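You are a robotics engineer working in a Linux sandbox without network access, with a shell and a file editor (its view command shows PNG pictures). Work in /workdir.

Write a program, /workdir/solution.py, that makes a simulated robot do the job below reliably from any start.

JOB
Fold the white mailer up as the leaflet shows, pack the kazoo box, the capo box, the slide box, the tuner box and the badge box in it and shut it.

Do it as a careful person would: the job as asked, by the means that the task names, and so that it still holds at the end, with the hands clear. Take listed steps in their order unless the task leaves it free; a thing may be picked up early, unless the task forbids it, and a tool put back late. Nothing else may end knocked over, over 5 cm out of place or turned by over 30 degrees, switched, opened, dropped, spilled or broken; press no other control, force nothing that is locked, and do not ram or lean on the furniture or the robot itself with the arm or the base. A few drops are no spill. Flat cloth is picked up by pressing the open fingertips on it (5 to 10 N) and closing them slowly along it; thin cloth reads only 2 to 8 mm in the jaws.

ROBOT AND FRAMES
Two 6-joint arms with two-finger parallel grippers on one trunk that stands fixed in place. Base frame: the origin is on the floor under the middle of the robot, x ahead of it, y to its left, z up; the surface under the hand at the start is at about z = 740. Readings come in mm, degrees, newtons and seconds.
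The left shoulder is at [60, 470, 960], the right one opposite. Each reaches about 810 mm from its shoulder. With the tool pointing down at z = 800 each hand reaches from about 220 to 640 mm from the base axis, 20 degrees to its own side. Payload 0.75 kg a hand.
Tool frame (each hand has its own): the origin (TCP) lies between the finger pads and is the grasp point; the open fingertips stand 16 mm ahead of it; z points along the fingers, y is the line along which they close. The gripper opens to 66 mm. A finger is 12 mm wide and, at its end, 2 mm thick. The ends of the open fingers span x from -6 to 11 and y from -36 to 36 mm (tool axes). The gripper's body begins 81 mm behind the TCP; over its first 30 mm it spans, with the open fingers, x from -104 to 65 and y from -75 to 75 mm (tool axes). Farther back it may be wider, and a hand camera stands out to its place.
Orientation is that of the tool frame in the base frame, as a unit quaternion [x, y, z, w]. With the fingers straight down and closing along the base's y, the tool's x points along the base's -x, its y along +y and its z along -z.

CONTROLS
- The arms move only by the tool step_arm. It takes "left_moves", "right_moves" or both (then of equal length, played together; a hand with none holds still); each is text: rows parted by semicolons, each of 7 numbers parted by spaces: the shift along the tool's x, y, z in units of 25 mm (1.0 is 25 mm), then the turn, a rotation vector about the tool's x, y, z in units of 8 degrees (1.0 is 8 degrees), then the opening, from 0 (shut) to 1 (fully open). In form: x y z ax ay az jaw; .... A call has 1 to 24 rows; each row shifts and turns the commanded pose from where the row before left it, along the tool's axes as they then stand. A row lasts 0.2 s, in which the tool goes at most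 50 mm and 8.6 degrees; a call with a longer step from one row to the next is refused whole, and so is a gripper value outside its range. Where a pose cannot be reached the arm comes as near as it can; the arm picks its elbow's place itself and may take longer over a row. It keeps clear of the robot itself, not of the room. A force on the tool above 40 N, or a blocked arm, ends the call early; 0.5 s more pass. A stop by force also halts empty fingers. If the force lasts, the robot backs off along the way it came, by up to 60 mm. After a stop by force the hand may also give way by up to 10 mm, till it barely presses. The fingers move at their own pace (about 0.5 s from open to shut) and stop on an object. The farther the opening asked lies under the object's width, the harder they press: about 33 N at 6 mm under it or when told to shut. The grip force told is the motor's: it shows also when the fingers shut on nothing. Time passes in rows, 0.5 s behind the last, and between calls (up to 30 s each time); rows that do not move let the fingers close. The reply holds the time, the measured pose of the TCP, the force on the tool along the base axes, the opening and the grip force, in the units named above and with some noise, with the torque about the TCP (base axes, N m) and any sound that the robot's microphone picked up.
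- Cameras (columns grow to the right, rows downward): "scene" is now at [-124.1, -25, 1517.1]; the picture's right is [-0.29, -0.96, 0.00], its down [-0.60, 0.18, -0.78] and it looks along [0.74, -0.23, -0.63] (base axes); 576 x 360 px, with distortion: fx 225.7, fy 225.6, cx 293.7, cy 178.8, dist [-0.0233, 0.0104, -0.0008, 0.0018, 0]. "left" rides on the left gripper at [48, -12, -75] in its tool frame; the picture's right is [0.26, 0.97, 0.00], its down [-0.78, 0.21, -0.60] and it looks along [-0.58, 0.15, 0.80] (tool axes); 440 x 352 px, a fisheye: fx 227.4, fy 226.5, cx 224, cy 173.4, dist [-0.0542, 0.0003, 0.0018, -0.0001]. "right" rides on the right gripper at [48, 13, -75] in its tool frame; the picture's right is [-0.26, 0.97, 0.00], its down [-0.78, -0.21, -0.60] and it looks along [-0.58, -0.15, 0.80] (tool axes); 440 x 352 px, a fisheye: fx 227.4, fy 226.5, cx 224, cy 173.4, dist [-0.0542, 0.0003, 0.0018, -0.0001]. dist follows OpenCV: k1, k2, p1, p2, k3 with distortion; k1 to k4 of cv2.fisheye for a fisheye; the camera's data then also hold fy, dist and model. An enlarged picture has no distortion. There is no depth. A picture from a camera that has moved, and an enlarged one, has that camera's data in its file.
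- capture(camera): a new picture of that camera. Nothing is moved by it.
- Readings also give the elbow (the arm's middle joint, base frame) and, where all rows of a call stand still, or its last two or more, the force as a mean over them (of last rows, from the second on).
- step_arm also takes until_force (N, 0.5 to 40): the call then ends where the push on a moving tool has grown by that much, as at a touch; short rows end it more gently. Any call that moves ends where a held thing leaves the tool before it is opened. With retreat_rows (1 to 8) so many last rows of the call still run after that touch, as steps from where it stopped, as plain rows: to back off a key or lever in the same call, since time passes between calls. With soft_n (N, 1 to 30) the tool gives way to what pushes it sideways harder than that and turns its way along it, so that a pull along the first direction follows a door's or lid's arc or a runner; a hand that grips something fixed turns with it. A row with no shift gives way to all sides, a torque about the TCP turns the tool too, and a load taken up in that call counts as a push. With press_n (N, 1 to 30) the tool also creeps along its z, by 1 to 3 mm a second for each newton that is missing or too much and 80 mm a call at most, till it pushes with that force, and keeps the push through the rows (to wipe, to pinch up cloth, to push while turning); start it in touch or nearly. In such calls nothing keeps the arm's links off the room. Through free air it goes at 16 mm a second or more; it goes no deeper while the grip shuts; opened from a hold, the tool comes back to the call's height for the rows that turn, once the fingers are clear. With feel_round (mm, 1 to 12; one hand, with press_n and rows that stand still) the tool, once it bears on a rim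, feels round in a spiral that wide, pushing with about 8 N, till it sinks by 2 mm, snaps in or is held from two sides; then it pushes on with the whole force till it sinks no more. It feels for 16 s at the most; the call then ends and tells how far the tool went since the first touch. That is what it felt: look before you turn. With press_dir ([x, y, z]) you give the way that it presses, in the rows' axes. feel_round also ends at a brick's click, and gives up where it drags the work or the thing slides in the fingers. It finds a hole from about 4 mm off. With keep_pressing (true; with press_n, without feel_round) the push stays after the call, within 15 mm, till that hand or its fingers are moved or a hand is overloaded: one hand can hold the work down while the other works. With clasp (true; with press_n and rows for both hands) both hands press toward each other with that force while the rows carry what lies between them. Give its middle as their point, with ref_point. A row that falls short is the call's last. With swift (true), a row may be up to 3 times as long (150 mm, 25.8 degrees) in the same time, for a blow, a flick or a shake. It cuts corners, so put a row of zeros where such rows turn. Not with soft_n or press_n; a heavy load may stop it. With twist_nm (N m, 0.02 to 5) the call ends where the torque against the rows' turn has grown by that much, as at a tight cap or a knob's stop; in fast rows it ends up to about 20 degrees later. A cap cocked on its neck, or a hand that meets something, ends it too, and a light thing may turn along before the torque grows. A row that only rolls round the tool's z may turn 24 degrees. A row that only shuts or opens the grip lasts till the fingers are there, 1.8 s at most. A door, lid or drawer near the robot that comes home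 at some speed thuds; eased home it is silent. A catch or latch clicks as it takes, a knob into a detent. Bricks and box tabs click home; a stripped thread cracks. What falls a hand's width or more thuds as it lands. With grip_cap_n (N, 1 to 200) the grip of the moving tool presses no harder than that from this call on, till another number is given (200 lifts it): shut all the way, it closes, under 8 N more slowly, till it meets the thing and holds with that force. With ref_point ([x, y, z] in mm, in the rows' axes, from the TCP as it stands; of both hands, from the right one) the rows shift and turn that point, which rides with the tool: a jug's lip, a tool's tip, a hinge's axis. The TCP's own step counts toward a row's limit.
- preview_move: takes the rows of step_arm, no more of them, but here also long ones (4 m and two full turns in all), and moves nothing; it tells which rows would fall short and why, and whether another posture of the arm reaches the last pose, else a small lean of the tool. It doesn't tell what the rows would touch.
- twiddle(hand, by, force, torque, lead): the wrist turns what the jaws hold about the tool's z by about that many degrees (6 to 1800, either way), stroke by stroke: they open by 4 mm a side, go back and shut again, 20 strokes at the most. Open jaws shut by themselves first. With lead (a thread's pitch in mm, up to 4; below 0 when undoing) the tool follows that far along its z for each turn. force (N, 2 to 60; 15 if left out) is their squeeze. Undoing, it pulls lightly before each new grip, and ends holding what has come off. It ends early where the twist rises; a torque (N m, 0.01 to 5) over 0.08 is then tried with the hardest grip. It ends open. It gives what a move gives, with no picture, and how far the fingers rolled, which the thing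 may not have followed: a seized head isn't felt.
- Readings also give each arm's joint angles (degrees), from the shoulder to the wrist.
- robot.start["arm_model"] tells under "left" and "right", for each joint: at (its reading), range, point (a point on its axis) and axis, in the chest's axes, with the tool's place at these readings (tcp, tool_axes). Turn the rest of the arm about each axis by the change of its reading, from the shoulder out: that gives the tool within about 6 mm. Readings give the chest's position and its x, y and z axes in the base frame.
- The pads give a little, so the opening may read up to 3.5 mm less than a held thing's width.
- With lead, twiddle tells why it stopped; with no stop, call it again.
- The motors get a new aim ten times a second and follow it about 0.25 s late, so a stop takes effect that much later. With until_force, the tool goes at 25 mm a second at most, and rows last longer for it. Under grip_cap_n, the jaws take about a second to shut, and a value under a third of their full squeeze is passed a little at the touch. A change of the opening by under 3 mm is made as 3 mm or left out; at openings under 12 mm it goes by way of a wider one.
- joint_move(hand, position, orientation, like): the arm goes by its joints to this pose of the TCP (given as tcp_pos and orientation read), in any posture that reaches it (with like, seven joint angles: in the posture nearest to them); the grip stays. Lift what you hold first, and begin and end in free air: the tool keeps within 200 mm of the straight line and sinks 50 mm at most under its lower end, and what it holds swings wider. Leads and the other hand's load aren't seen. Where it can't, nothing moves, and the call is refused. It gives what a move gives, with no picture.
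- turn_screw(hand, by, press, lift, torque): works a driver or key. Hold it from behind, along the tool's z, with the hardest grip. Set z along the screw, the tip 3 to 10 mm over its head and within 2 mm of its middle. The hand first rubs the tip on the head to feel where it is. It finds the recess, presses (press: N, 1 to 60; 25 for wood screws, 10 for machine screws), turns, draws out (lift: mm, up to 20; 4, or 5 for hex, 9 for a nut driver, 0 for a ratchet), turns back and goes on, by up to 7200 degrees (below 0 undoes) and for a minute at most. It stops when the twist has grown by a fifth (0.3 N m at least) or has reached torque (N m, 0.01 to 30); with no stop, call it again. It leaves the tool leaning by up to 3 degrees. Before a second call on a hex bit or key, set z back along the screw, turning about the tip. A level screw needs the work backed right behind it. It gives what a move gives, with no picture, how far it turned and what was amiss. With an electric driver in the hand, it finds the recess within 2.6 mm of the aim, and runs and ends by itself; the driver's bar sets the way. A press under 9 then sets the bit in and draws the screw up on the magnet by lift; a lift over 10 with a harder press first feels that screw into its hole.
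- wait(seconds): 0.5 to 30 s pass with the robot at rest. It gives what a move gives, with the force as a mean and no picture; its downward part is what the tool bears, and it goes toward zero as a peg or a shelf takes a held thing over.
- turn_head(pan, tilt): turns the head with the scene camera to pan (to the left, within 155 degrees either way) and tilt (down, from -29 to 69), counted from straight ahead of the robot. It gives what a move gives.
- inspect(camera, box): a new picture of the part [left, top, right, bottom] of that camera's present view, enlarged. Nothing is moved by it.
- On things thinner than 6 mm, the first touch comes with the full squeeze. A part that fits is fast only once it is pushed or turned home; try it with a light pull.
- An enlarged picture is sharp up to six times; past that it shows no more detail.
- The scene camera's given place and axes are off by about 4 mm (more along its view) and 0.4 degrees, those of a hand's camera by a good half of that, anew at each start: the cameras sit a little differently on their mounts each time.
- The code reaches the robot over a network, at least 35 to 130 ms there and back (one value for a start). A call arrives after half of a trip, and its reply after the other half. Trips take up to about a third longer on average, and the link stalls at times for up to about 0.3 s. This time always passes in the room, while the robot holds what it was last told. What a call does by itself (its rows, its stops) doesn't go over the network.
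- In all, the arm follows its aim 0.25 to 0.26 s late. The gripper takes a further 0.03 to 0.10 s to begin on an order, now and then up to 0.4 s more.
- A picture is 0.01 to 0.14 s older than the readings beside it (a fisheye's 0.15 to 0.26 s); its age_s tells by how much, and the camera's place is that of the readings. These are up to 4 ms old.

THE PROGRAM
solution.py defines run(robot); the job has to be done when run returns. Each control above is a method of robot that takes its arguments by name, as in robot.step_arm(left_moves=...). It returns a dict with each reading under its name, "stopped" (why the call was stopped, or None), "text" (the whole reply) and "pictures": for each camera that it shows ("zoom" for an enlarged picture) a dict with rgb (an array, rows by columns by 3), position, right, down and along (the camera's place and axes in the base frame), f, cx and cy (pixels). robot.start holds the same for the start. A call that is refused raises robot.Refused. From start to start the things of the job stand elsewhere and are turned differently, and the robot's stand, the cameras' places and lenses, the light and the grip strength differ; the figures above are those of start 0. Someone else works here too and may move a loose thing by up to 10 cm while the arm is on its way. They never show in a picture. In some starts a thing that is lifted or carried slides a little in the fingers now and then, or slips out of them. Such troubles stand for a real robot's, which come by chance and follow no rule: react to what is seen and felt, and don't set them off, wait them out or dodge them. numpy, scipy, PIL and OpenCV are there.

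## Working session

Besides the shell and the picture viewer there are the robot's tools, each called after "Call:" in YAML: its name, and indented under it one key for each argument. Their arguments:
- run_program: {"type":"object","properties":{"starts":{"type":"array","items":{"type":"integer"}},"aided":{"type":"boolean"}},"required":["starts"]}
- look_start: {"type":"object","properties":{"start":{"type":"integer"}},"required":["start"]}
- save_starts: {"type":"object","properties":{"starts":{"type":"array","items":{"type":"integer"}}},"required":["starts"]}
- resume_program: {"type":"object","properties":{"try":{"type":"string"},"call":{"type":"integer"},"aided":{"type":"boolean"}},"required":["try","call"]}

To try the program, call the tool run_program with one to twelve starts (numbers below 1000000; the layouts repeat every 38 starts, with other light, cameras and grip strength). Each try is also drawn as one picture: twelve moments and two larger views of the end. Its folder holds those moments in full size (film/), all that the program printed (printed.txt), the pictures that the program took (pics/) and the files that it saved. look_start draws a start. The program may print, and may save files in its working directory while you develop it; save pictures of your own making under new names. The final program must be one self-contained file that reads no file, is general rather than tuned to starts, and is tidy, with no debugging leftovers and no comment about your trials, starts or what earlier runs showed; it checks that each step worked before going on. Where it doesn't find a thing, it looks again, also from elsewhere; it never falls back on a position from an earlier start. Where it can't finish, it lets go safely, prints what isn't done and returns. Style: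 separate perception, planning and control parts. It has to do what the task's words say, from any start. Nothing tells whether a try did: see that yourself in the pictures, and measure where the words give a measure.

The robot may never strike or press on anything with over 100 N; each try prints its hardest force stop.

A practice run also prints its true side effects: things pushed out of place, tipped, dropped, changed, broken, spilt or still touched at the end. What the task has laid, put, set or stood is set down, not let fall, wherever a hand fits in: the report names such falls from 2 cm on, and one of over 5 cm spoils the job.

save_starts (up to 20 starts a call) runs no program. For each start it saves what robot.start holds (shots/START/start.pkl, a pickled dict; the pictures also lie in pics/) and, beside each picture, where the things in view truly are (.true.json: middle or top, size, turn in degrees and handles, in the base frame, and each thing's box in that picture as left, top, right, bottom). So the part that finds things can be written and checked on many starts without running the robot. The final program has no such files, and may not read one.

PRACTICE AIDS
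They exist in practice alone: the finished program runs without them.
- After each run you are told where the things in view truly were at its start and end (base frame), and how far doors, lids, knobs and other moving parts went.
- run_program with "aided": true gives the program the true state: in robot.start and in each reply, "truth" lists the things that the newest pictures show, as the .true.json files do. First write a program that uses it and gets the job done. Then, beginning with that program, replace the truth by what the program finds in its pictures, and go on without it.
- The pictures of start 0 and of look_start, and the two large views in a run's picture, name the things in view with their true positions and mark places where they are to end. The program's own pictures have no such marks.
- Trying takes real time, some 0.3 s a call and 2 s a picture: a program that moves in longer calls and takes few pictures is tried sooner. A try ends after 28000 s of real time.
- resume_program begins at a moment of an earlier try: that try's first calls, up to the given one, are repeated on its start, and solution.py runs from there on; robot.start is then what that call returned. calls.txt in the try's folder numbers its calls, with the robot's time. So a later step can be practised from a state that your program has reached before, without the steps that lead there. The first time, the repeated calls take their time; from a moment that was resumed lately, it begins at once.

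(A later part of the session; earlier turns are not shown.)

View /workdir/view/all0.png

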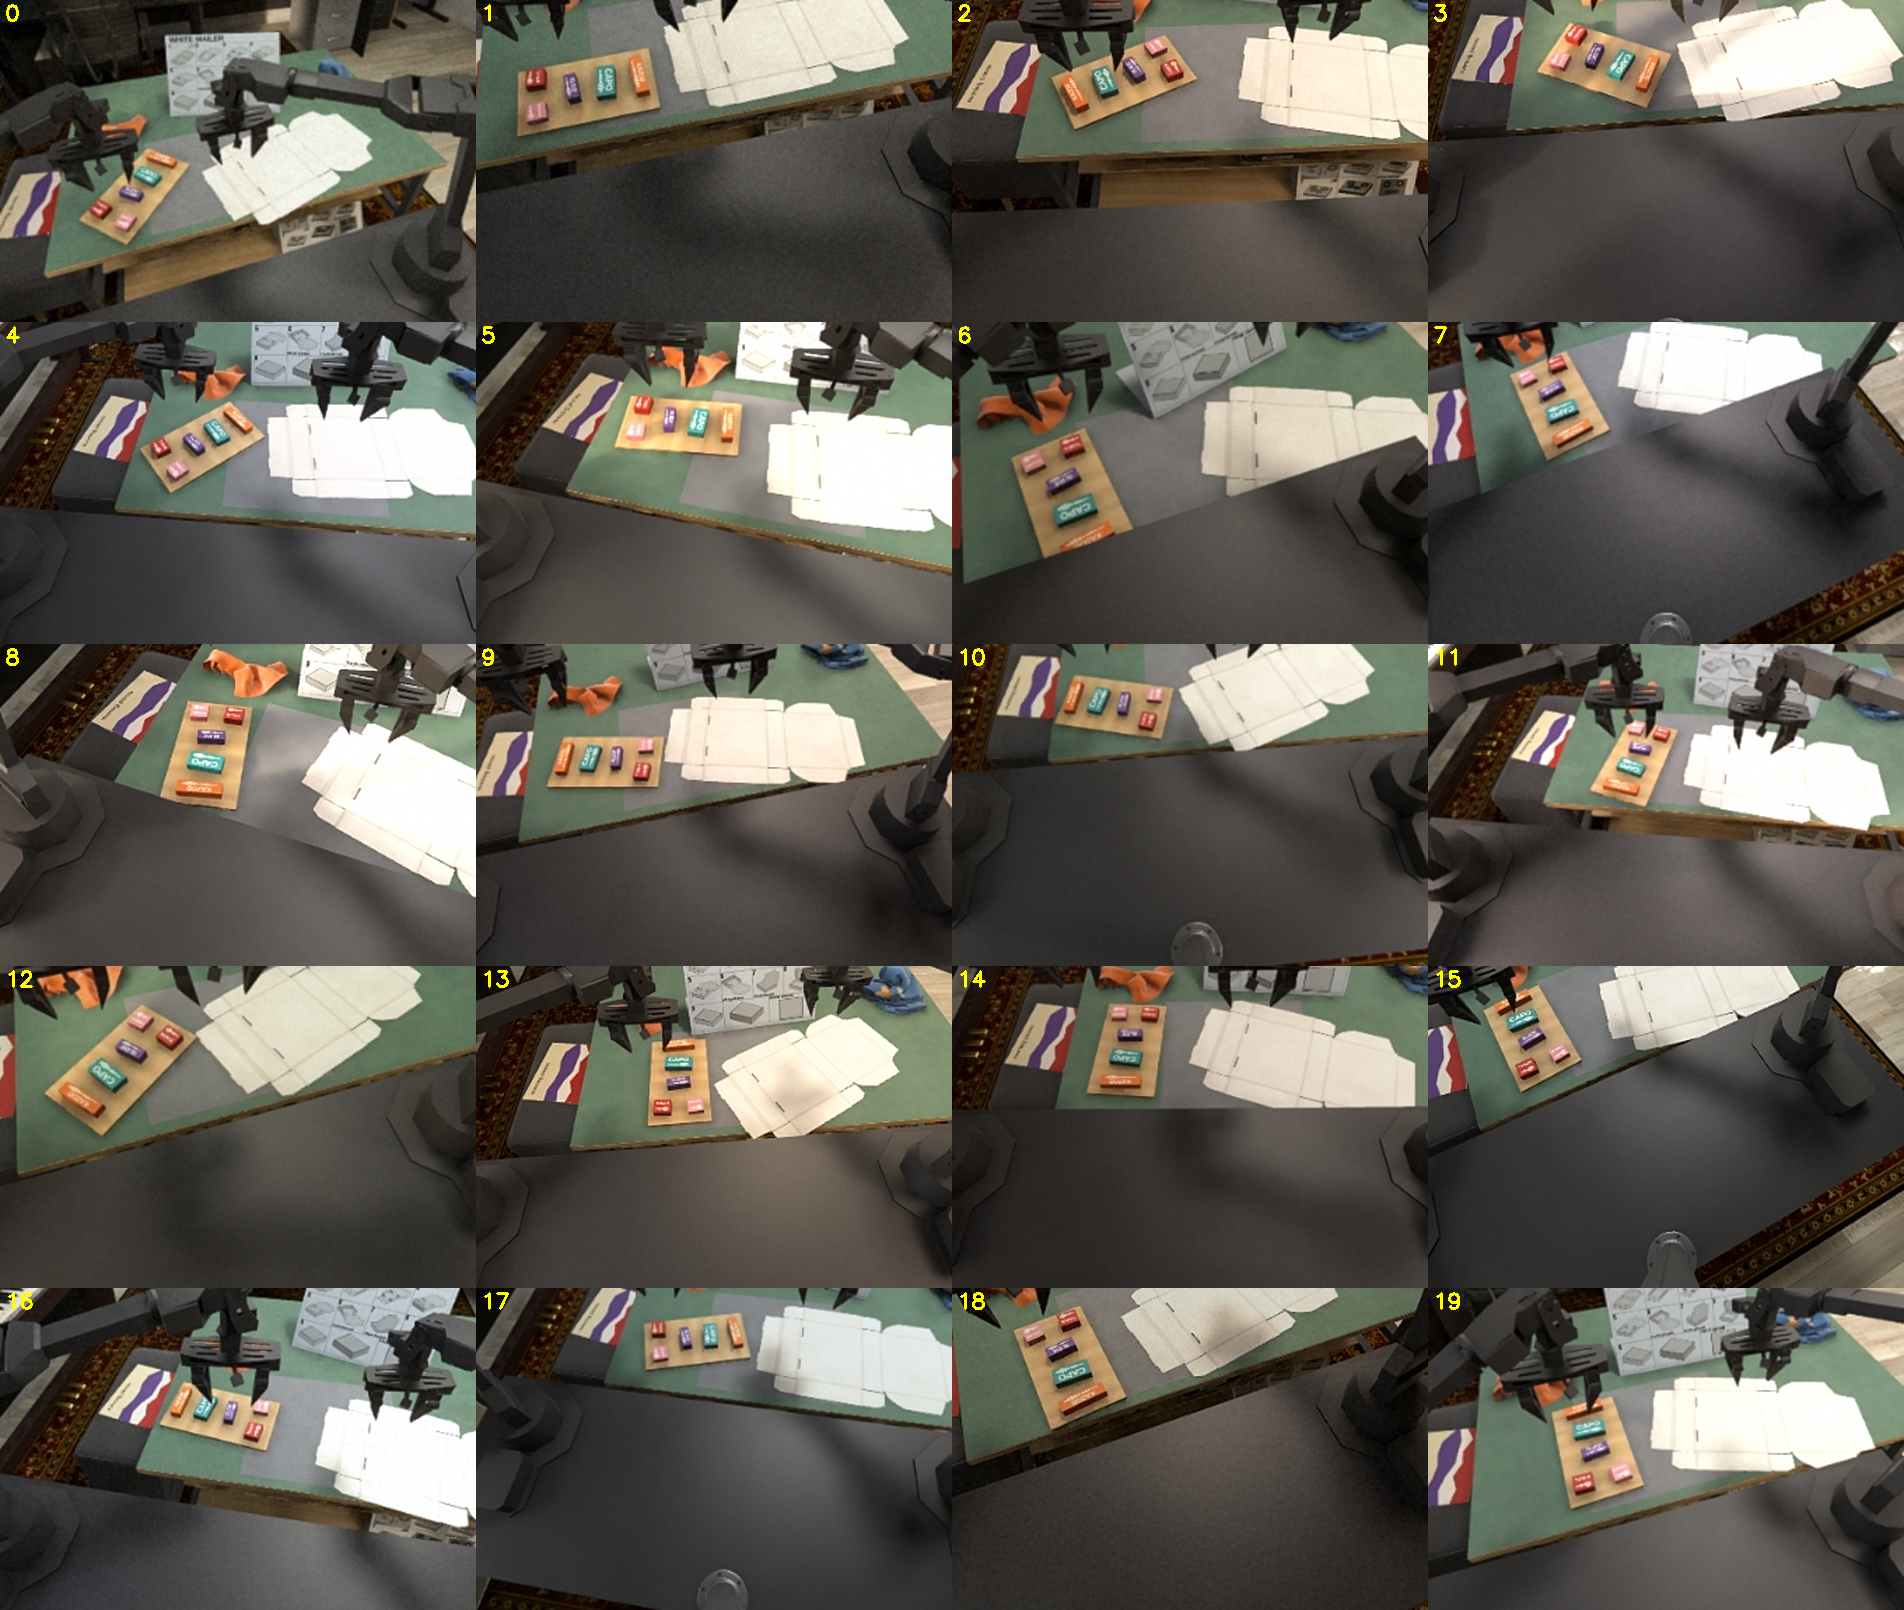

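```bash
cd /workdir; cat > tools/summ.py <<'E'
import json,pickle,numpy as np
for s in range(38):
    T={}
    for c in ['scene','right','left']:
        for t in json.load(open(f'shots/{s}/pics/000_{c}.true.json'))['things']: T[t['name']]=t
    d=pickle.load(open(f'shots/{s}/start.pkl','rb'))
    m=T['white mailer']
    b=T.get('order board',{})
    print(s,'mailer',m['centre'],m['yaw'],'board',b.get('centre'),b.get('yaw'), 'cam',d['pictures']['scene']['position'], [ (n,T[n]['centre'],T[n].get('size'),T[n].get('yaw')) for n in T if 'leaflet' in n], {tuple(T[n]['size']) for n in T if n.endswith(' box')}.__len__())
E
python3 tools/summ.py
cat > solution.py <<'E'
import numpy as np, pickle
def run(robot):
    print(robot.start.get('truth'))
    r=robot.turn_head(pan=-17,tilt=45)
    print(r['text'])
    r=robot.inspect(camera='right', box=[140,240,320,352])
    print(r['text'], {k:v for k,v in r['pictures']['zoom'].items() if k!='rgb'})
    r=robot.capture(camera='scene')
    print(r['text'])
    r=robot.inspect(camera='scene', box=[230,90,330,170])
    print(r['text'], {k:v for k,v in r['pictures']['zoom'].items() if k!='rgb'})
    r=robot.inspect(camera='scene', box=[250,150,420,260])
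    r=robot.step_arm(left_moves='0 0 0 0 0 0 1', right_moves='0 -1.5 -1 0 0 0 1;0 -1.5 -1 0 0 0 1;0 -1.5 0 0 0 0 1;0 -1.5 0 0 0 0 1')
    print(r['text'], r.keys(), r['pictures'].keys())
    r=robot.inspect(camera='scene', box=[230,90,330,170])
    r=robot.inspect(camera='scene', box=[250,150,420,260])
    r=robot.capture(camera='right')
    r=robot.inspect(camera='right', box=[60,40,360,280])
E
```

```text
0 mailer [492.0, -301.0, 741.0] -165.0 board [522.0, 114.0, 744.0] -132.0 cam [-124.1  -25.  1517.1] [] 5
1 mailer [473.0, -246.0, 741.0] -178.0 board [417.0, 154.0, 744.0] -179.0 cam [-139.8  -15.1 1490.2] [] 5
2 mailer [529.0, -347.0, 741.0] 168.0 board [541.0, 135.0, 744.0] 26.0 cam [-131.9   -3.7 1497.7] [] 5
3 mailer [397.0, -288.0, 741.0] -170.0 board [411.0, 117.0, 744.0] 155.0 cam [-141.8   -4.8 1486.6] [] 5
4 mailer [469.0, -221.0, 741.0] -177.0 board [449.0, 163.0, 744.0] -139.0 cam [-129.7    5.8 1500.9] [] 5
5 mailer [451.0, -189.0, 741.0] -174.0 board [479.0, 244.0, 744.0] -173.0 cam [-131.7   16.5 1500.2] [] 5
6 mailer [302.0, -416.0, 741.0] 156.0 board [333.0, 84.0, 744.0] 99.0 cam [-136.8  -25.4 1497. ] [('mailer leaflet', [619.0, -315.0, 873.0], [420.0, 193.0, 265.0], -74.0)] 5
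7 mailer [377.0, -321.0, 741.0] 150.0 board [403.0, 70.0, 744.0] 98.0 cam [-148.   -24.2 1485.2] [] 5
8 mailer [407.0, -175.0, 741.0] 165.0 board [374.0, 275.0, 744.0] 102.0 cam [-136.8   24.3 1496.4] [] 5
9 mailer [436.0, -203.0, 741.0] 164.0 board [427.0, 174.0, 744.0] -13.0 cam [-136.   -17.  1494.8] [] 5
10 mailer [410.0, -231.0, 741.0] -160.0 board [391.0, 174.0, 744.0] -14.0 cam [-145.5   -5.4 1483.4] [] 5
11 mailer [455.0, -205.0, 741.0] 173.0 board [461.0, 156.0, 744.0] 77.0 cam [-130.2    6.3 1500.1] [] 5
12 mailer [437.0, -326.0, 741.0] -160.0 board [425.0, 67.0, 744.0] 38.0 cam [-139.1  -21.3 1492.7] [] 5
13 mailer [401.0, -261.0, 741.0] -154.0 board [431.0, 64.0, 744.0] -90.0 cam [-132.7   -6.6 1496.9] [] 5
14 mailer [384.0, -204.0, 741.0] 161.0 board [406.0, 180.0, 744.0] 86.0 cam [-1.3840e+02 -7.0000e-01  1.4899e+03] [] 5
15 mailer [386.0, -307.0, 741.0] 169.0 board [442.0, 108.0, 744.0] -84.0 cam [-152.4  -27.5 1482.8] [] 5
16 mailer [435.0, -309.0, 741.0] 170.0 board None None cam [-128.4   12.6 1504. ] [] 5
17 mailer [433.0, -227.0, 741.0] 177.0 board [417.0, 169.0, 744.0] -164.0 cam [-143.9    9.7 1485.2] [] 5
18 mailer [484.0, -317.0, 741.0] -168.0 board [450.0, 55.0, 744.0] 96.0 cam [-144.2  -24.6 1488.7] [] 5
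19 mailer [424.0, -354.0, 741.0] 161.0 board None None cam [-130.2  -23.2 1504.8] [] 5
20 mailer [409.0, -177.0, 741.0] -168.0 board [438.0, 224.0, 744.0] -92.0 cam [-127.6   18.3 1506.8] [] 5
21 mailer [374.0, -350.0, 741.0] 154.0 board [412.0, 84.0, 744.0] 6.0 cam [-130.   -11.1 1501.2] [('mailer leaflet', [670.0, -249.0, 873.0], [420.0, 193.0, 265.0], -88.0)] 5
22 mailer [406.0, -166.0, 741.0] 179.0 board [427.0, 235.0, 744.0] 23.0 cam [-137.5   17.5 1493.2] [] 5
23 mailer [380.0, -294.0, 741.0] -161.0 board [342.0, 141.0, 744.0] -1.0 cam [-132.7  -21.9 1500.6] [] 5
24 mailer [394.0, -132.0, 741.0] -165.0 board [434.0, 230.0, 744.0] -103.0 cam [-123.3   10.8 1512.3] [] 5
25 mailer [349.0, -208.0, 741.0] 169.0 board [397.0, 131.0, 744.0] -83.0 cam [-137.7  -33.7 1500. ] [] 5
26 mailer [312.0, -149.0, 741.0] -177.0 board [345.0, 222.0, 744.0] -3.0 cam [-152.2   19.3 1480.3] [] 5
27 mailer [320.0, -344.0, 741.0] -141.0 board [342.0, 22.0, 744.0] -107.0 cam [-134.9  -15.1 1495.7] [] 5
28 mailer [433.0, -254.0, 741.0] -152.0 board [366.0, 186.0, 744.0] -165.0 cam [-126.3   -9.4 1506.5] [] 5
29 mailer [386.0, -308.0, 741.0] -175.0 board [464.0, 157.0, 744.0] -160.0 cam [-132.8   -7.6 1496.8] [] 5
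30 mailer [336.0, -130.0, 741.0] 150.0 board [345.0, 224.0, 744.0] -92.0 cam [-146.8    3.3 1482.1] [] 5
31 mailer [405.0, -344.0, 741.0] 154.0 board [410.0, 68.0, 744.0] -177.0 cam [-124.5  -17.4 1512.2] [] 5
32 mailer [520.0, -248.0, 741.0] 175.0 board [532.0, 180.0, 744.0] -175.0 cam [-136.7  -22.3 1495.7] [] 5
33 mailer [460.0, -188.0, 741.0] 167.0 board [492.0, 260.0, 744.0] 90.0 cam [-129.8   -7.9 1500.9] [] 5
34 mailer [464.0, -205.0, 741.0] -161.0 board [553.0, 213.0, 744.0] -170.0 cam [-125.1    1.8 1507.8] [] 5
35 mailer [469.0, -269.0, 741.0] 173.0 board [441.0, 169.0, 744.0] -4.0 cam [-138.2   11.4 1491.1] [] 5
36 mailer [375.0, -339.0, 741.0] -179.0 board [383.0, 113.0, 744.0] -115.0 cam [-134.6   11.3 1495.2] [] 5
37 mailer [381.0, -214.0, 741.0] -171.0 board [415.0, 124.0, 744.0] 106.0 cam [-130.9  -25.2 1504.8] [] 5
```

Call:
run_program:
  starts: [0]
  aided: true

```text
start 0: the program crashed; ended at 2 s after 6 calls; force stops 0; side effects: none; picture: runs/003_start0/film.png
truly, at the start (base frame, mm): white mailer middle [492.0, -301.0, 741.0], turned -165.0 degrees; kazoo box middle [610.0, 35.0, 760.0], turned -129.0 degrees; white mailer inside top [492.0, -303.0, 743.0], turned -165.0 degrees; capo box middle [556.0, 84.0, 759.0], turned -136.0 degrees; slide box middle [501.0, 133.0, 761.0], turned -127.0 degrees; tuner box middle [473.0, 217.0, 760.0], turned -135.0 degrees; badge box middle [414.0, 151.0, 758.0], turned -128.0 degrees; white mailer right front ear middle [333.0, -222.0, 741.0], turned to -0.0 degrees (shut 90.0, open 0.0); white mailer inner wall middle [446.0, -130.0, 741.0], turned to -0.0 degrees (shut 90.0, open 0.0); white mailer wall top middle [453.0, -158.0, 741.0], turned to -0.0 degrees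 (shut 90.0, open 0.0); white mailer front wall middle [461.0, -187.0, 741.0], turned to -0.0 degrees (shut 90.0, open 0.0); order board middle [522.0, 114.0, 744.0], turned -132.0 degrees; white mailer right side middle [363.0, -335.0, 741.0], turned to 0.0 degrees (shut 90.0, open 0.0); white mailer left front ear middle [590.0, -153.0, 741.0], turned to -0.0 degrees (shut 90.0, open 0.0); white mailer right back ear middle [393.0, -449.0, 741.0], turned to 0.0 degrees (shut 90.0, open 0.0); white mailer left side middle [620.0, -267.0, 741.0], turned to 0.0 degrees (shut 90.0, open 0.0)
truly, at the end (base frame, mm): white mailer middle [492.0, -301.0, 741.0], turned -165.0 degrees; kazoo box middle [610.0, 35.0, 760.0], turned -129.0 degrees; white mailer inside top [492.0, -303.0, 743.0], turned -165.0 degrees; capo box middle [556.0, 84.0, 759.0], turned -136.0 degrees; slide box middle [501.0, 133.0, 761.0], turned -127.0 degrees; tuner box middle [473.0, 217.0, 760.0], turned -135.0 degrees; badge box middle [414.0, 151.0, 758.0], turned -128.0 degrees; white mailer right front ear middle [333.0, -222.0, 741.0], turned to -0.0 degrees (shut 90.0, open 0.0); white mailer inner wall middle [446.0, -130.0, 741.0], turned to -0.0 degrees (shut 90.0, open 0.0); white mailer wall top middle [453.0, -158.0, 741.0], turned to -0.0 degrees (shut 90.0, open 0.0); white mailer front wall middle [461.0, -187.0, 741.0], turned to -0.0 degrees (shut 90.0, open 0.0); order board middle [522.0, 114.0, 744.0], turned -132.0 degrees; white mailer right side middle [363.0, -335.0, 741.0], turned to 0.0 degrees (shut 90.0, open 0.0); white mailer left front ear middle [590.0, -153.0, 741.0], turned to -0.0 degrees (shut 90.0, open 0.0); white mailer right back ear middle [393.0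, -449.0, 741.0], turned to 0.0 degrees (shut 90.0, open 0.0); white mailer left side middle [620.0, -267.0, 741.0], turned to 0.0 degrees (shut 90.0, open 0.0)
truly, parts that move: white mailer right front ear turns from 90 (shut) to 0 (open) degrees: -0 at the start, -0 to -0 on the way, -0 at the end; white mailer inner wall turns from 90 (shut) to 0 (open) degrees: -0 at the start, -0 to -0 on the way, -0 at the end; white mailer wall top turns from 90 (shut) to 0 (open) degrees: -0 at the start, -0 to -0 on the way, -0 at the end; white mailer front wall turns from 90 (shut) to 0 (open) degrees: -0 at the start, -0 to -0 on the way, -0 at the end; white mailer right side turns from 90 (shut) to 0 (open) degrees: 0 at the start, 0 to 0 on the way, 0 at the end; white mailer left front ear turns from 90 (shut) to 0 (open) degrees: -0 at the start, -0 to -0 on the way, -0 at the end; white mailer right back ear turns from 90 (shut) to 0 (open) degrees: 0 at the start, 0 to 0 on the way, 0 at the end; white mailer left side turns from 90 (shut) to 0 (open) degrees: 0 at the start, 0 to 0 on the way, 0 at the end
97, 0.26, 0.0], 'pivot': [598.0, -182.0, 741.0], 'now': -0.0, 'shut_open': [90.0, 0.0]}, {'name': 'white mailer right back ear', 'centre': [393.0, -449.0, 741.0], 'handles': [[403.0, -470.0, 741.0]], 'moves': 'turns', 'axis': [-0.97, -0.26, 0.0], 'pivot': [385.0, -421.0, 741.0], 'now': 0.0, 'shut_open': [90.0, 0.0]}, {'name': 'white mailer left side', 'centre': [620.0, -267.0, 741.0], 'moves': 'turns', 'axis': [0.26, -0.97, 0.0], 'pivot': [594.0, -274.0, 741.0], 'now': 0.0, 'shut_open': [90.0, 0.0]}]
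t: 1.1
left_tcp_pos: [333.0, 121.7, 1021.7]
left_orientation: [0.001, 1.0, 0.005, -0.004]
left_contact_force: [-0.3, 1.4, -0.8]
left_ft_torque: [-0.16, -0.03, -0.04]
left_opening: 66.0
left_finger_force: 0.1
left_joint angles: [52.0, 17.1, 0.0, 74.4, -0.1, 89.2, 51.8]
left_elbow: [149.1, 356.0, 1229.1]
right_tcp_pos: [324.3, -142.1, 1025.4]
right_orientation: [-0.001, 1.0, -0.005, -0.003]
right_contact_force: [-0.1, 0.1, -0.4]
right_ft_torque: [0.03, 0.02, 0.0]
right_opening: 66.0
right_finger_force: 0.0
right_joint angles: [51.2, 12.7, 0.0, 80.1, -0.1, 87.9, 51.1]
right_elbow: [138.1, -374.0, 1240.0]
chest position: [0.0, -0.0, 960.1]
chest axes: [[1.0, 0.0, 0.0], [0.0, 1.0, 0.0], [0.0, 0.0, 1.0]]
head pan, tilt: [-17.0, 45.1]
1.63 times; it has an f, cx and cy of its own {'position': array([ 276.2, -127.6, 1101. ]), 'right': array([ 0.2552,  0.9668, -0.0111]), 'down': array([ 0.7794, -0.199 ,  0.5941]), 'along': array([ 0.5721, -0.1603, -0.8043]), 'f': 369.9, 'cx': 201.9, 'cy': -58.7, 'age_s': 0.18}
taken
4.46 times; it has an f, cx and cy of its own {'position': array([-128.5,  -24. , 1508. ]), 'right': array([-0.293 , -0.9561,  0.    ]), 'down': array([-0.677 ,  0.2075, -0.7061]), 'along': array([ 0.6752, -0.2069, -0.7081]), 'f': 1005.5, 'cx': 349.7, 'cy': 397.7, 'age_s': 0.027}
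Traceback (most recent call last):
  File "solution.py", line 13, in run
    r=robot.step_arm(left_moves='0 0 0 0 0 0 1', right_moves='0 -1.5 -1 0 0 0 1;0 -1.5 -1 0 0 0 1;0 -1.5 0 0 0 0 1;0 -1.5 0 0 0 0 1')
Refused: give rows for one hand, or as many for the one as for the other
```

```bash
cd /workdir; ls -R runs/003_start0 | head -50; cat runs/003_start0/calls.txt
sed -i "s/left_moves='0 0 0 0 0 0 1', //; s/print(robot.start.get('truth'))/pass/" solution.py
```

```text
runs/003_start0:
calls.txt
film
film.png
pics
printed.txt
solution.py

runs/003_start0/film:
00_0s.png
01_0s.png
02_0s.png
03_1s.png
04_1s.png
05_1s.png
06_1s.png
07_1s.png
08_1s.png
09_2s.png
10_2s.png
11_2s.png

runs/003_start0/pics:
000_left.json
000_left.png
000_right.json
000_right.png
000_scene.json
000_scene.png
002_zoom.json
002_zoom.png
003_scene.json
003_scene.png
004_zoom.json
004_zoom.png
005_zoom.json
005_zoom.png
1 1.1 s turn_head
2 1.2 s inspect
3 1.3 s capture
4 1.4 s inspect
5 1.4 s inspect
```

Call:
run_program:
  starts: [0]

```text
start 0: the program ran to its end; ended at 3 s after 10 calls; force stops 0; side effects: none; picture: runs/004_start0/film.png
truly, at the start (base frame, mm): white mailer middle [492.0, -301.0, 741.0], turned -165.0 degrees; kazoo box middle [610.0, 35.0, 760.0], turned -129.0 degrees; white mailer inside top [492.0, -303.0, 743.0], turned -165.0 degrees; capo box middle [556.0, 84.0, 759.0], turned -136.0 degrees; slide box middle [501.0, 133.0, 761.0], turned -127.0 degrees; tuner box middle [473.0, 217.0, 760.0], turned -135.0 degrees; badge box middle [414.0, 151.0, 758.0], turned -128.0 degrees; white mailer right front ear middle [333.0, -222.0, 741.0], turned to -0.0 degrees (shut 90.0, open 0.0); white mailer inner wall middle [446.0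, -130.0, 741.0], turned to -0.0 degrees (shut 90.0, open 0.0); white mailer wall top middle [453.0, -158.0, 741.0], turned to -0.0 degrees (shut 90.0, open 0.0); white mailer front wall middle [461.0, -187.0, 741.0], turned to -0.0 degrees (shut 90.0, open 0.0); order board middle [522.0, 114.0, 744.0], turned -132.0 degrees; white mailer right side middle [363.0, -335.0, 741.0], turned to 0.0 degrees (shut 90.0, open 0.0); white mailer left front ear middle [590.0, -153.0, 741.0], turned to -0.0 degrees (shut 90.0, open 0.0); white mailer right back ear middle [393.0, -449.0, 741.0], turned to 0.0 degrees (shut 90.0, open 0.0); white mailer left side middle [620.0, -267.0, 741.0], turned to 0.0 degrees (shut 90.0, open 0.0)
truly, at the end (base frame, mm): white mailer middle [492.0, -301.0, 741.0], turned -165.0 degrees; kazoo box middle [610.0, 35.0, 760.0], turned -129.0 degrees; white mailer inside top [492.0, -303.0, 743.0], turned -165.0 degrees; capo box middle [556.0, 84.0, 759.0], turned -136.0 degrees; slide box middle [501.0, 133.0, 761.0], turned -127.0 degrees; tuner box middle [473.0, 217.0, 760.0], turned -135.0 degrees; badge box middle [414.0, 151.0, 758.0], turned -128.0 degrees; order board middle [522.0, 114.0, 744.0], turned -132.0 degrees; white mailer right side middle [363.0, -335.0, 741.0], turned to 0.0 degrees (shut 90.0, open 0.0); white mailer right front ear middle [333.0, -222.0, 741.0], turned to -0.0 degrees (shut 90.0, open 0.0); white mailer front wall middle [461.0, -187.0, 741.0], turned to -0.0 degrees (shut 90.0, open 0.0); white mailer right back ear middle [393.0, -449.0, 741.0], turned to 0.0 degrees (shut 90.0, open 0.0); white mailer wall top middle [453.0, -158.0, 741.0], turned to -0.0 degrees (shut 90.0, open 0.0); white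 mailer inner wall middle [446.0, -130.0, 741.0], turned to -0.0 degrees (shut 90.0, open 0.0); white mailer back wall middle [522.0, -415.0, 741.0], turned to -0.0 degrees (shut 90.0, open 0.0); white mailer right lid wing middle [433.0, -560.0, 741.0], turned to 0.0 degrees (shut 90.0, open 0.0)
truly, parts that move: white mailer right front ear turns from 90 (shut) to 0 (open) degrees: -0 at the start, -0 to -0 on the way, -0 at the end; white mailer inner wall turns from 90 (shut) to 0 (open) degrees: -0 at the start, -0 to -0 on the way, -0 at the end; white mailer wall top turns from 90 (shut) to 0 (open) degrees: -0 at the start, -0 to -0 on the way, -0 at the end; white mailer front wall turns from 90 (shut) to 0 (open) degrees: -0 at the start, -0 to -0 on the way, -0 at the end; white mailer right side turns from 90 (shut) to 0 (open) degrees: 0 at the start, 0 to 0 on the way, 0 at the end; white mailer left front ear turns from 90 (shut) to 0 (open) degrees: -0 at the start, -0 to -0 on the way, -0 at the end; white mailer right back ear turns from 90 (shut) to 0 (open) degrees: 0 at the start, 0 to 0 on the way, 0 at the end; white mailer left side turns from 90 (shut) to 0 (open) degrees: 0 at the start, 0 to 0 on the way, 0 at the end
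, 1.0, 0.005, -0.004]
left_contact_force: [-0.3, 1.4, -0.8]
left_ft_torque: [-0.16, -0.03, -0.04]
left_opening: 66.0
left_finger_force: 0.1
left_joint angles: [52.0, 17.1, 0.0, 74.4, -0.1, 89.2, 51.8]
left_elbow: [149.1, 356.0, 1229.1]
right_tcp_pos: [324.3, -142.1, 1025.4]
right_orientation: [-0.001, 1.0, -0.005, -0.003]
right_contact_force: [-0.1, 0.1, -0.4]
right_ft_torque: [0.03, 0.02, 0.0]
right_opening: 66.0
right_finger_force: 0.0
right_joint angles: [51.2, 12.7, 0.0, 80.1, -0.1, 87.9, 51.1]
right_elbow: [138.1, -374.0, 1240.0]
chest position: [0.0, -0.0, 960.1]
chest axes: [[1.0, 0.0, 0.0], [0.0, 1.0, 0.0], [0.0, 0.0, 1.0]]
head pan, tilt: [-17.0, 45.1]
1.63 times; it has an f, cx and cy of its own {'position': array([ 276.2, -127.6, 1101. ]), 'right': array([ 0.2552,  0.9668, -0.0111]), 'down': array([ 0.7794, -0.199 ,  0.5941]), 'along': array([ 0.5721, -0.1603, -0.8043]), 'f': 369.9, 'cx': 201.9, 'cy': -58.7, 'age_s': 0.18}
taken
4.46 times; it has an f, cx and cy of its own {'position': array([-128.5,  -24. , 1508. ]), 'right': array([-0.293 , -0.9561,  0.    ]), 'down': array([-0.677 ,  0.2075, -0.7061]), 'along': array([ 0.6752, -0.2069, -0.7081]), 'f': 1005.5, 'cx': 349.7, 'cy': 397.7, 'age_s': 0.027}
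t: 2.8
left_tcp_pos: [333.0, 121.7, 1021.7]
left_orientation: [0.001, 1.0, 0.005, -0.004]
left_contact_force: [-1.4, 0.8, -1.2]
left_ft_torque: [-0.2, -0.01, -0.02]
left_opening: 66.0
left_finger_force: 0.0
left_joint angles: [52.0, 17.1, 0.0, 74.4, -0.1, 89.2, 51.8]
left_elbow: [149.1, 356.0, 1229.1]
right_tcp_pos: [325.9, -288.9, 1074.2]
right_orientation: [0.0, 1.0, -0.007, -0.007]
right_contact_force: [6.7, 3.9, 4.2]
right_ft_torque: [-0.18, 0.19, 0.0]
right_opening: 66.0
right_finger_force: 0.1
right_joint angles: [34.4, -6.4, 0.0, 94.7, -0.1, 92.9, 34.3]
right_elbow: [81.1, -455.0, 1265.3]
right joints allow a turn about the tool's z of: [140.0, -200.0]
chest position: [0.0, -0.0, 960.1]
chest axes: [[1.0, 0.0, 0.0], [0.0, 1.0, 0.0], [0.0, 0.0, 1.0]]
head pan, tilt: [-17.0, 45.1] dict_keys(['stopped', 'text', 't', 'left_tcp_pos', 'left_orientation', 'left_contact_force', 'left_ft_torque', 'left_opening', 'left_finger_force', 'left_joint angles', 'left_elbow', 'right_tcp_pos', 'right_orientation', 'right_contact_force', 'right_ft_torque', 'right_opening', 'right_finger_force', 'right_joint angles', 'right_elbow', "right joints allow a turn about the tool's z of", 'chest position', 'chest axes', 'head pan, tilt', 'pictures']) dict_keys([])
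```

```bash
cd /workdir; ls runs/004_start0/pics; python3 - <<'E'
import cv2,glob,numpy as np
fs=sorted(glob.glob('runs/004_start0/pics/*zoom.png'))
ims=[cv2.imread(f) for f in fs]
print([(f,i.shape) for f,i in zip(fs,ims)])
H=500
ims=[cv2.copyMakeBorder(i,0,H-i.shape[0],0,600-i.shape[1],0) for i in ims]
cv2.imwrite('view/a.png',np.vstack([np.hstack(ims[:3]),np.hstack(ims[3:6])]))
E
```

```text
000_left.json
000_left.png
000_right.json
000_right.png
000_scene.json
000_scene.png
002_zoom.json
002_zoom.png
003_scene.json
003_scene.png
004_zoom.json
004_zoom.png
005_zoom.json
005_zoom.png
007_zoom.json
007_zoom.png
008_zoom.json
008_zoom.png
009_right.json
009_right.png
010_zoom.json
010_zoom.png
[('runs/004_start0/pics/002_zoom.png', (440, 440, 3)), ('runs/004_start0/pics/004_zoom.png', (358, 576, 3)), ('runs/004_start0/pics/005_zoom.png', (358, 576, 3)), ('runs/004_start0/pics/007_zoom.png', (358, 576, 3)), ('runs/004_start0/pics/008_zoom.png', (358, 576, 3)), ('runs/004_start0/pics/010_zoom.png', (440, 440, 3))]
```

View /workdir/view/a.png

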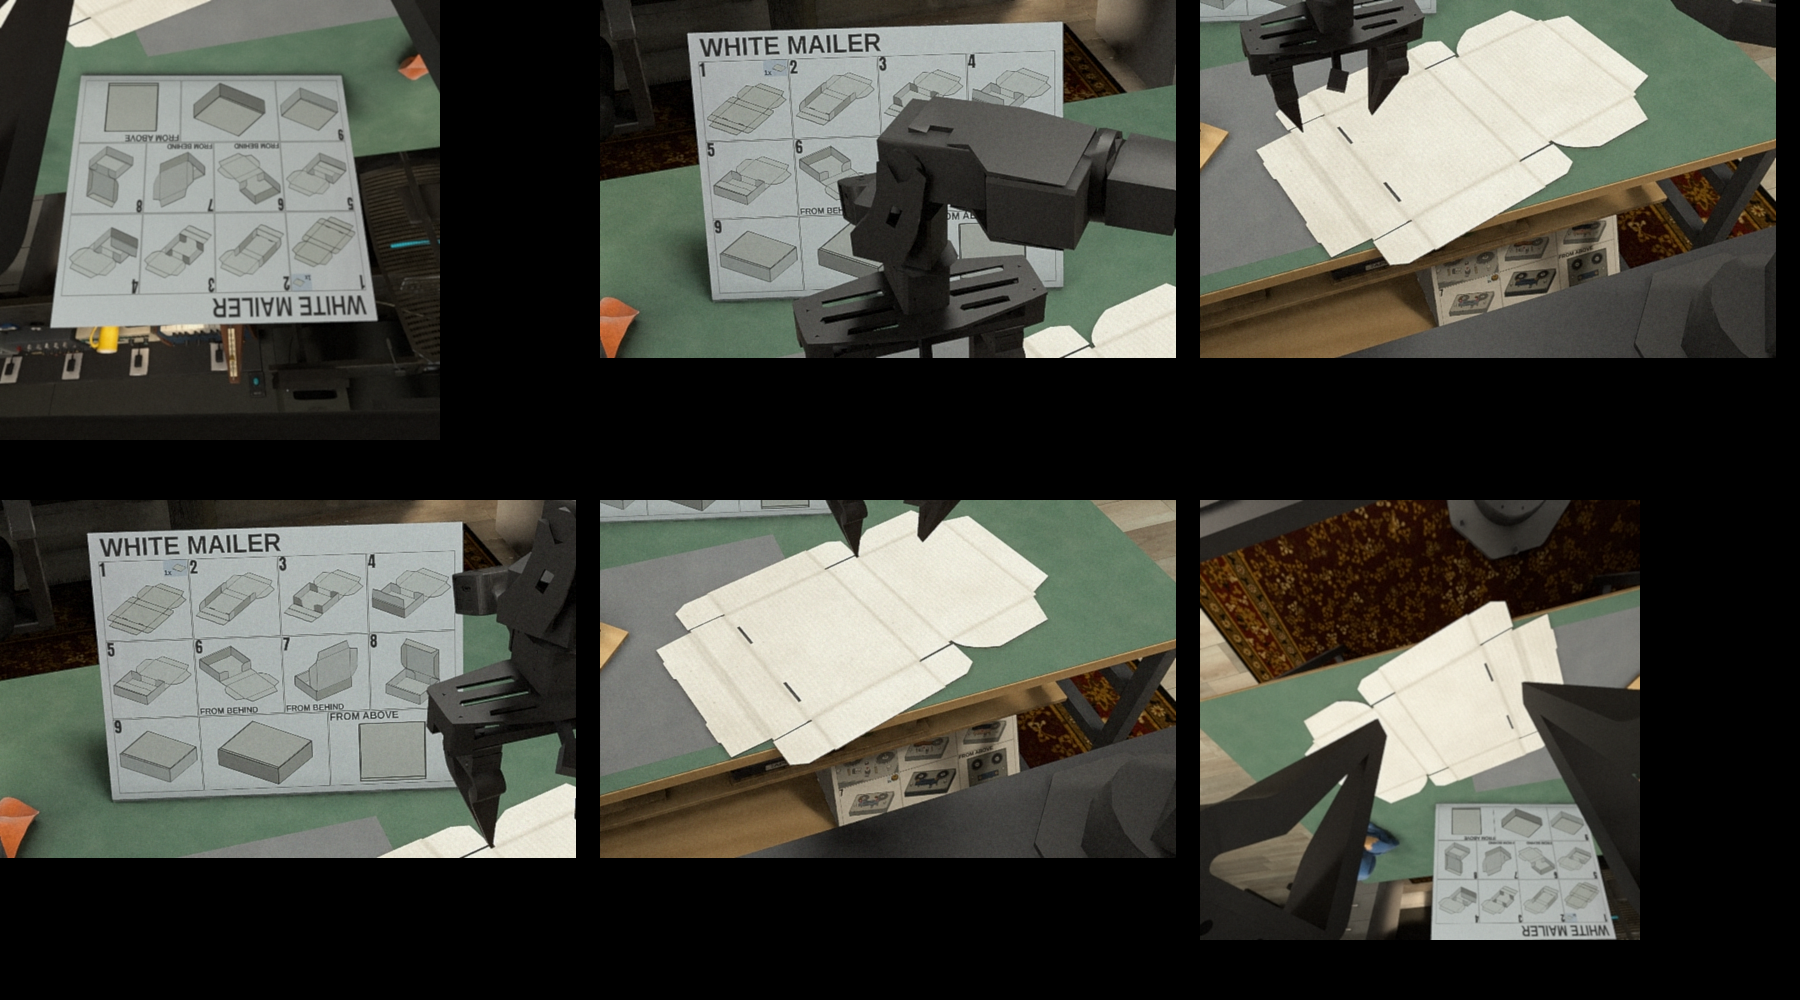

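View /workdir/runs/004_start0/film.png

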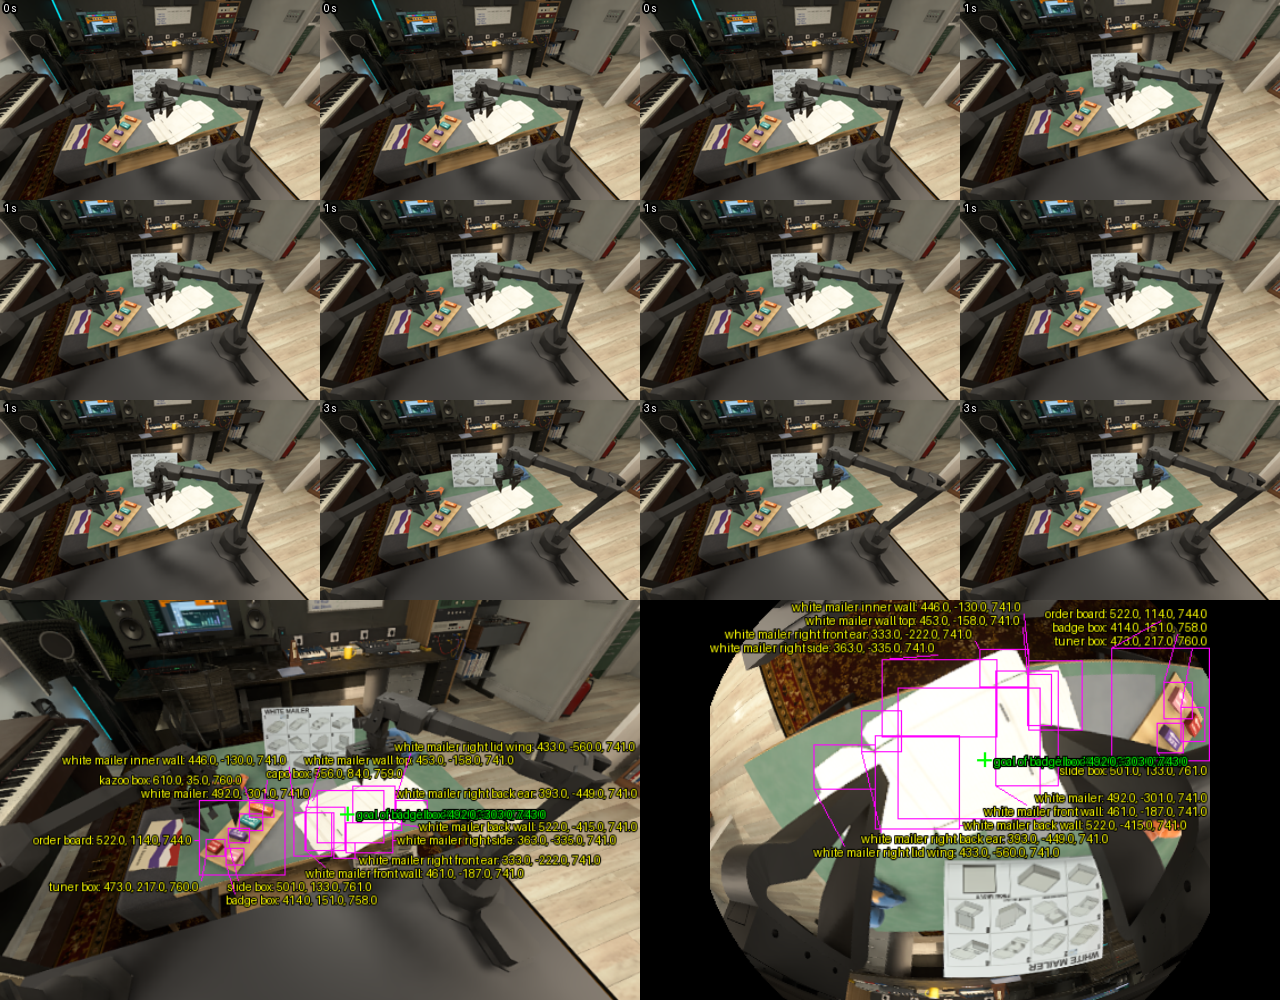

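```bash
cd /workdir; cat > tools/lib0.py <<'E'
import numpy as np
from scipy.spatial.transform import Rotation as Rot
E
cat > solution.py <<'E'
import numpy as np, pickle, cv2
from scipy.spatial.transform import Rotation as Rot
def proj(p,P):
    d=np.asarray(P,float)-p['position']; x,y,z=d@p['right'],d@p['down'],d@p['along']
    if p.get('model')=='fisheye':
        r=np.hypot(x,y); th=np.arctan2(r,z); k=p['dist']; td=th*(1+k[0]*th**2+k[1]*th**4+k[2]*th**6+k[3]*th**8)
        return np.array([p['f']*td*x/r+p['cx'],p['fy']*td*y/r+p['cy']])
    return np.array([p['f']*x/z+p['cx'],p['f']*y/z+p['cy']])
def run(robot):
    R=Rot.from_quat([0,1,0,0])
    R2=Rot.from_euler('y',-35,degrees=True)*R
    r=robot.joint_move(hand='right',position=[560,-215,930],orientation=list(R2.as_quat()))
    print(r['text'])
    r=robot.capture(camera='right')
    for v in range(110,300,50):
      for u in range(80,330,55):
        r=robot.inspect(camera='right', box=[u,v,u+70,v+70])
    
E
```

```text
(no output)
```

Call:
run_program:
  starts: [0]

```text
start 0: the program ran to its end; ended at 3 s after 22 calls; force stops 0; side effects: none; picture: runs/005_start0/film.png
truly, at the start (base frame, mm): white mailer middle [492.0, -301.0, 741.0], turned -165.0 degrees; kazoo box middle [610.0, 35.0, 760.0], turned -129.0 degrees; white mailer inside top [492.0, -303.0, 743.0], turned -165.0 degrees; capo box middle [556.0, 84.0, 759.0], turned -136.0 degrees; slide box middle [501.0, 133.0, 761.0], turned -127.0 degrees; tuner box middle [473.0, 217.0, 760.0], turned -135.0 degrees; badge box middle [414.0, 151.0, 758.0], turned -128.0 degrees; white mailer right front ear middle [333.0, -222.0, 741.0], turned to -0.0 degrees (shut 90.0, open 0.0); white mailer inner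 wall middle [446.0, -130.0, 741.0], turned to -0.0 degrees (shut 90.0, open 0.0); white mailer wall top middle [453.0, -158.0, 741.0], turned to -0.0 degrees (shut 90.0, open 0.0); white mailer front wall middle [461.0, -187.0, 741.0], turned to -0.0 degrees (shut 90.0, open 0.0); order board middle [522.0, 114.0, 744.0], turned -132.0 degrees; white mailer right side middle [363.0, -335.0, 741.0], turned to 0.0 degrees (shut 90.0, open 0.0); white mailer left front ear middle [590.0, -153.0, 741.0], turned to -0.0 degrees (shut 90.0, open 0.0); white mailer right back ear middle [393.0, -449.0, 741.0], turned to 0.0 degrees (shut 90.0, open 0.0); white mailer left side middle [620.0, -267.0, 741.0], turned to 0.0 degrees (shut 90.0, open 0.0)
truly, at the end (base frame, mm): white mailer middle [492.0, -301.0, 741.0], turned -165.0 degrees; kazoo box middle [610.0, 35.0, 760.0], turned -129.0 degrees; white mailer inside top [492.0, -303.0, 743.0], turned -165.0 degrees; capo box middle [556.0, 84.0, 759.0], turned -136.0 degrees; slide box middle [501.0, 133.0, 761.0], turned -127.0 degrees; tuner box middle [473.0, 217.0, 760.0], turned -135.0 degrees; badge box middle [414.0, 151.0, 758.0], turned -128.0 degrees; white mailer left front ear middle [590.0, -153.0, 741.0], turned to -0.0 degrees (shut 90.0, open 0.0); white mailer left side middle [620.0, -267.0, 741.0], turned to 0.0 degrees (shut 90.0, open 0.0); white mailer front wall middle [461.0, -187.0, 741.0], turned to -0.0 degrees (shut 90.0, open 0.0); white mailer wall top middle [453.0, -158.0, 741.0], turned to -0.0 degrees (shut 90.0, open 0.0); white mailer inner wall middle [446.0, -130.0, 741.0], turned to -0.0 degrees (shut 90.0, open 0.0); white mailer left back ear middle [650.0, -381.0, 741.0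], turned to 0.0 degrees (shut 90.0, open 0.0); white mailer back wall middle [522.0, -415.0, 741.0], turned to -0.0 degrees (shut 90.0, open 0.0); white mailer right front ear middle [333.0, -222.0, 741.0], turned to -0.0 degrees (shut 90.0, open 0.0); white mailer right side middle [363.0, -335.0, 741.0], turned to 0.0 degrees (shut 90.0, open 0.0)
truly, parts that move: white mailer right front ear turns from 90 (shut) to 0 (open) degrees: -0 at the start, -0 to -0 on the way, -0 at the end; white mailer inner wall turns from 90 (shut) to 0 (open) degrees: -0 at the start, -0 to -0 on the way, -0 at the end; white mailer wall top turns from 90 (shut) to 0 (open) degrees: -0 at the start, -0 to -0 on the way, -0 at the end; white mailer front wall turns from 90 (shut) to 0 (open) degrees: -0 at the start, -0 to -0 on the way, -0 at the end; white mailer right side turns from 90 (shut) to 0 (open) degrees: 0 at the start, 0 to 0 on the way, 0 at the end; white mailer left front ear turns from 90 (shut) to 0 (open) degrees: -0 at the start, -0 to -0 on the way, -0 at the end; white mailer right back ear turns from 90 (shut) to 0 (open) degrees: 0 at the start, 0 to 0 on the way, 0 at the end; white mailer left side turns from 90 (shut) to 0 (open) degrees: 0 at the start, 0 to 0 on the way, 0 at the end
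t: 1.7
left_tcp_pos: [333.0, 121.7, 1021.7]
left_orientation: [0.001, 1.0, 0.005, -0.004]
left_contact_force: [-0.5, 1.7, -1.0]
left_ft_torque: [-0.16, -0.03, -0.04]
left_opening: 66.0
left_finger_force: 0.1
left_joint angles: [52.0, 17.1, 0.0, 74.4, -0.1, 89.2, 51.8]
left_elbow: [149.1, 356.0, 1229.1]
right_tcp_pos: [558.4, -214.4, 926.9]
right_orientation: [0.003, 0.956, -0.002, 0.295]
right_contact_force: [1.9, 1.2, 3.1]
right_ft_torque: [-0.09, 0.16, -0.1]
right_opening: 66.0
right_finger_force: 0.0
right_joint angles: [33.6, 26.0, 0.0, 85.9, -27.9, 42.2, 50.4]
right_elbow: [214.0, -367.9, 1204.0]
chest position: [0.0, -0.0, 960.1]
chest axes: [[1.0, 0.0, 0.0], [0.0, 1.0, 0.0], [0.0, 0.0, 1.0]]
head pan, tilt: [-16.8, 39.0]
```

```bash
cd /workdir; cat > tools/mont.py <<'E'
import cv2,sys,numpy as np,os
def mont(fs,out,cols=4,w=None,flip=False,label=True):
    ims=[cv2.imread(f) if isinstance(f,str) else f for f in fs]
    if w: ims=[cv2.resize(i,(w,int(i.shape[0]*w/i.shape[1])),interpolation=cv2.INTER_AREA if w<i.shape[1] else cv2.INTER_CUBIC) for i in ims]
    if flip: ims=[i[::-1,::-1].copy() for i in ims]
    H=max(i.shape[0] for i in ims);W=max(i.shape[1] for i in ims)
    ims=[cv2.copyMakeBorder(i,0,H-i.shape[0],0,W-i.shape[1],0) for i in ims]
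    if label:
        for i,f in zip(ims,fs):
            if isinstance(f,str): cv2.putText(i,os.path.basename(f)[:-4],(4,14),0,0.5,(0,255,255),1)
    while len(ims)%cols: ims.append(ims[0]*0)
    cv2.imwrite(out,np.vstack([np.hstack(ims[i:i+cols]) for i in range(0,len(ims),cols)]))
if __name__=='__main__':
    mont(sys.argv[4:],sys.argv[1],int(sys.argv[2]),int(sys.argv[3]) or None)
E
python3 - <<'E'
import sys,glob; sys.path.insert(0,'tools')
from mont import mont
fs=sorted(glob.glob('runs/005_start0/pics/*zoom.png'))[::-1]
mont(fs,'view/a.png',5,380,True)
E
```

```text
(no output)
```

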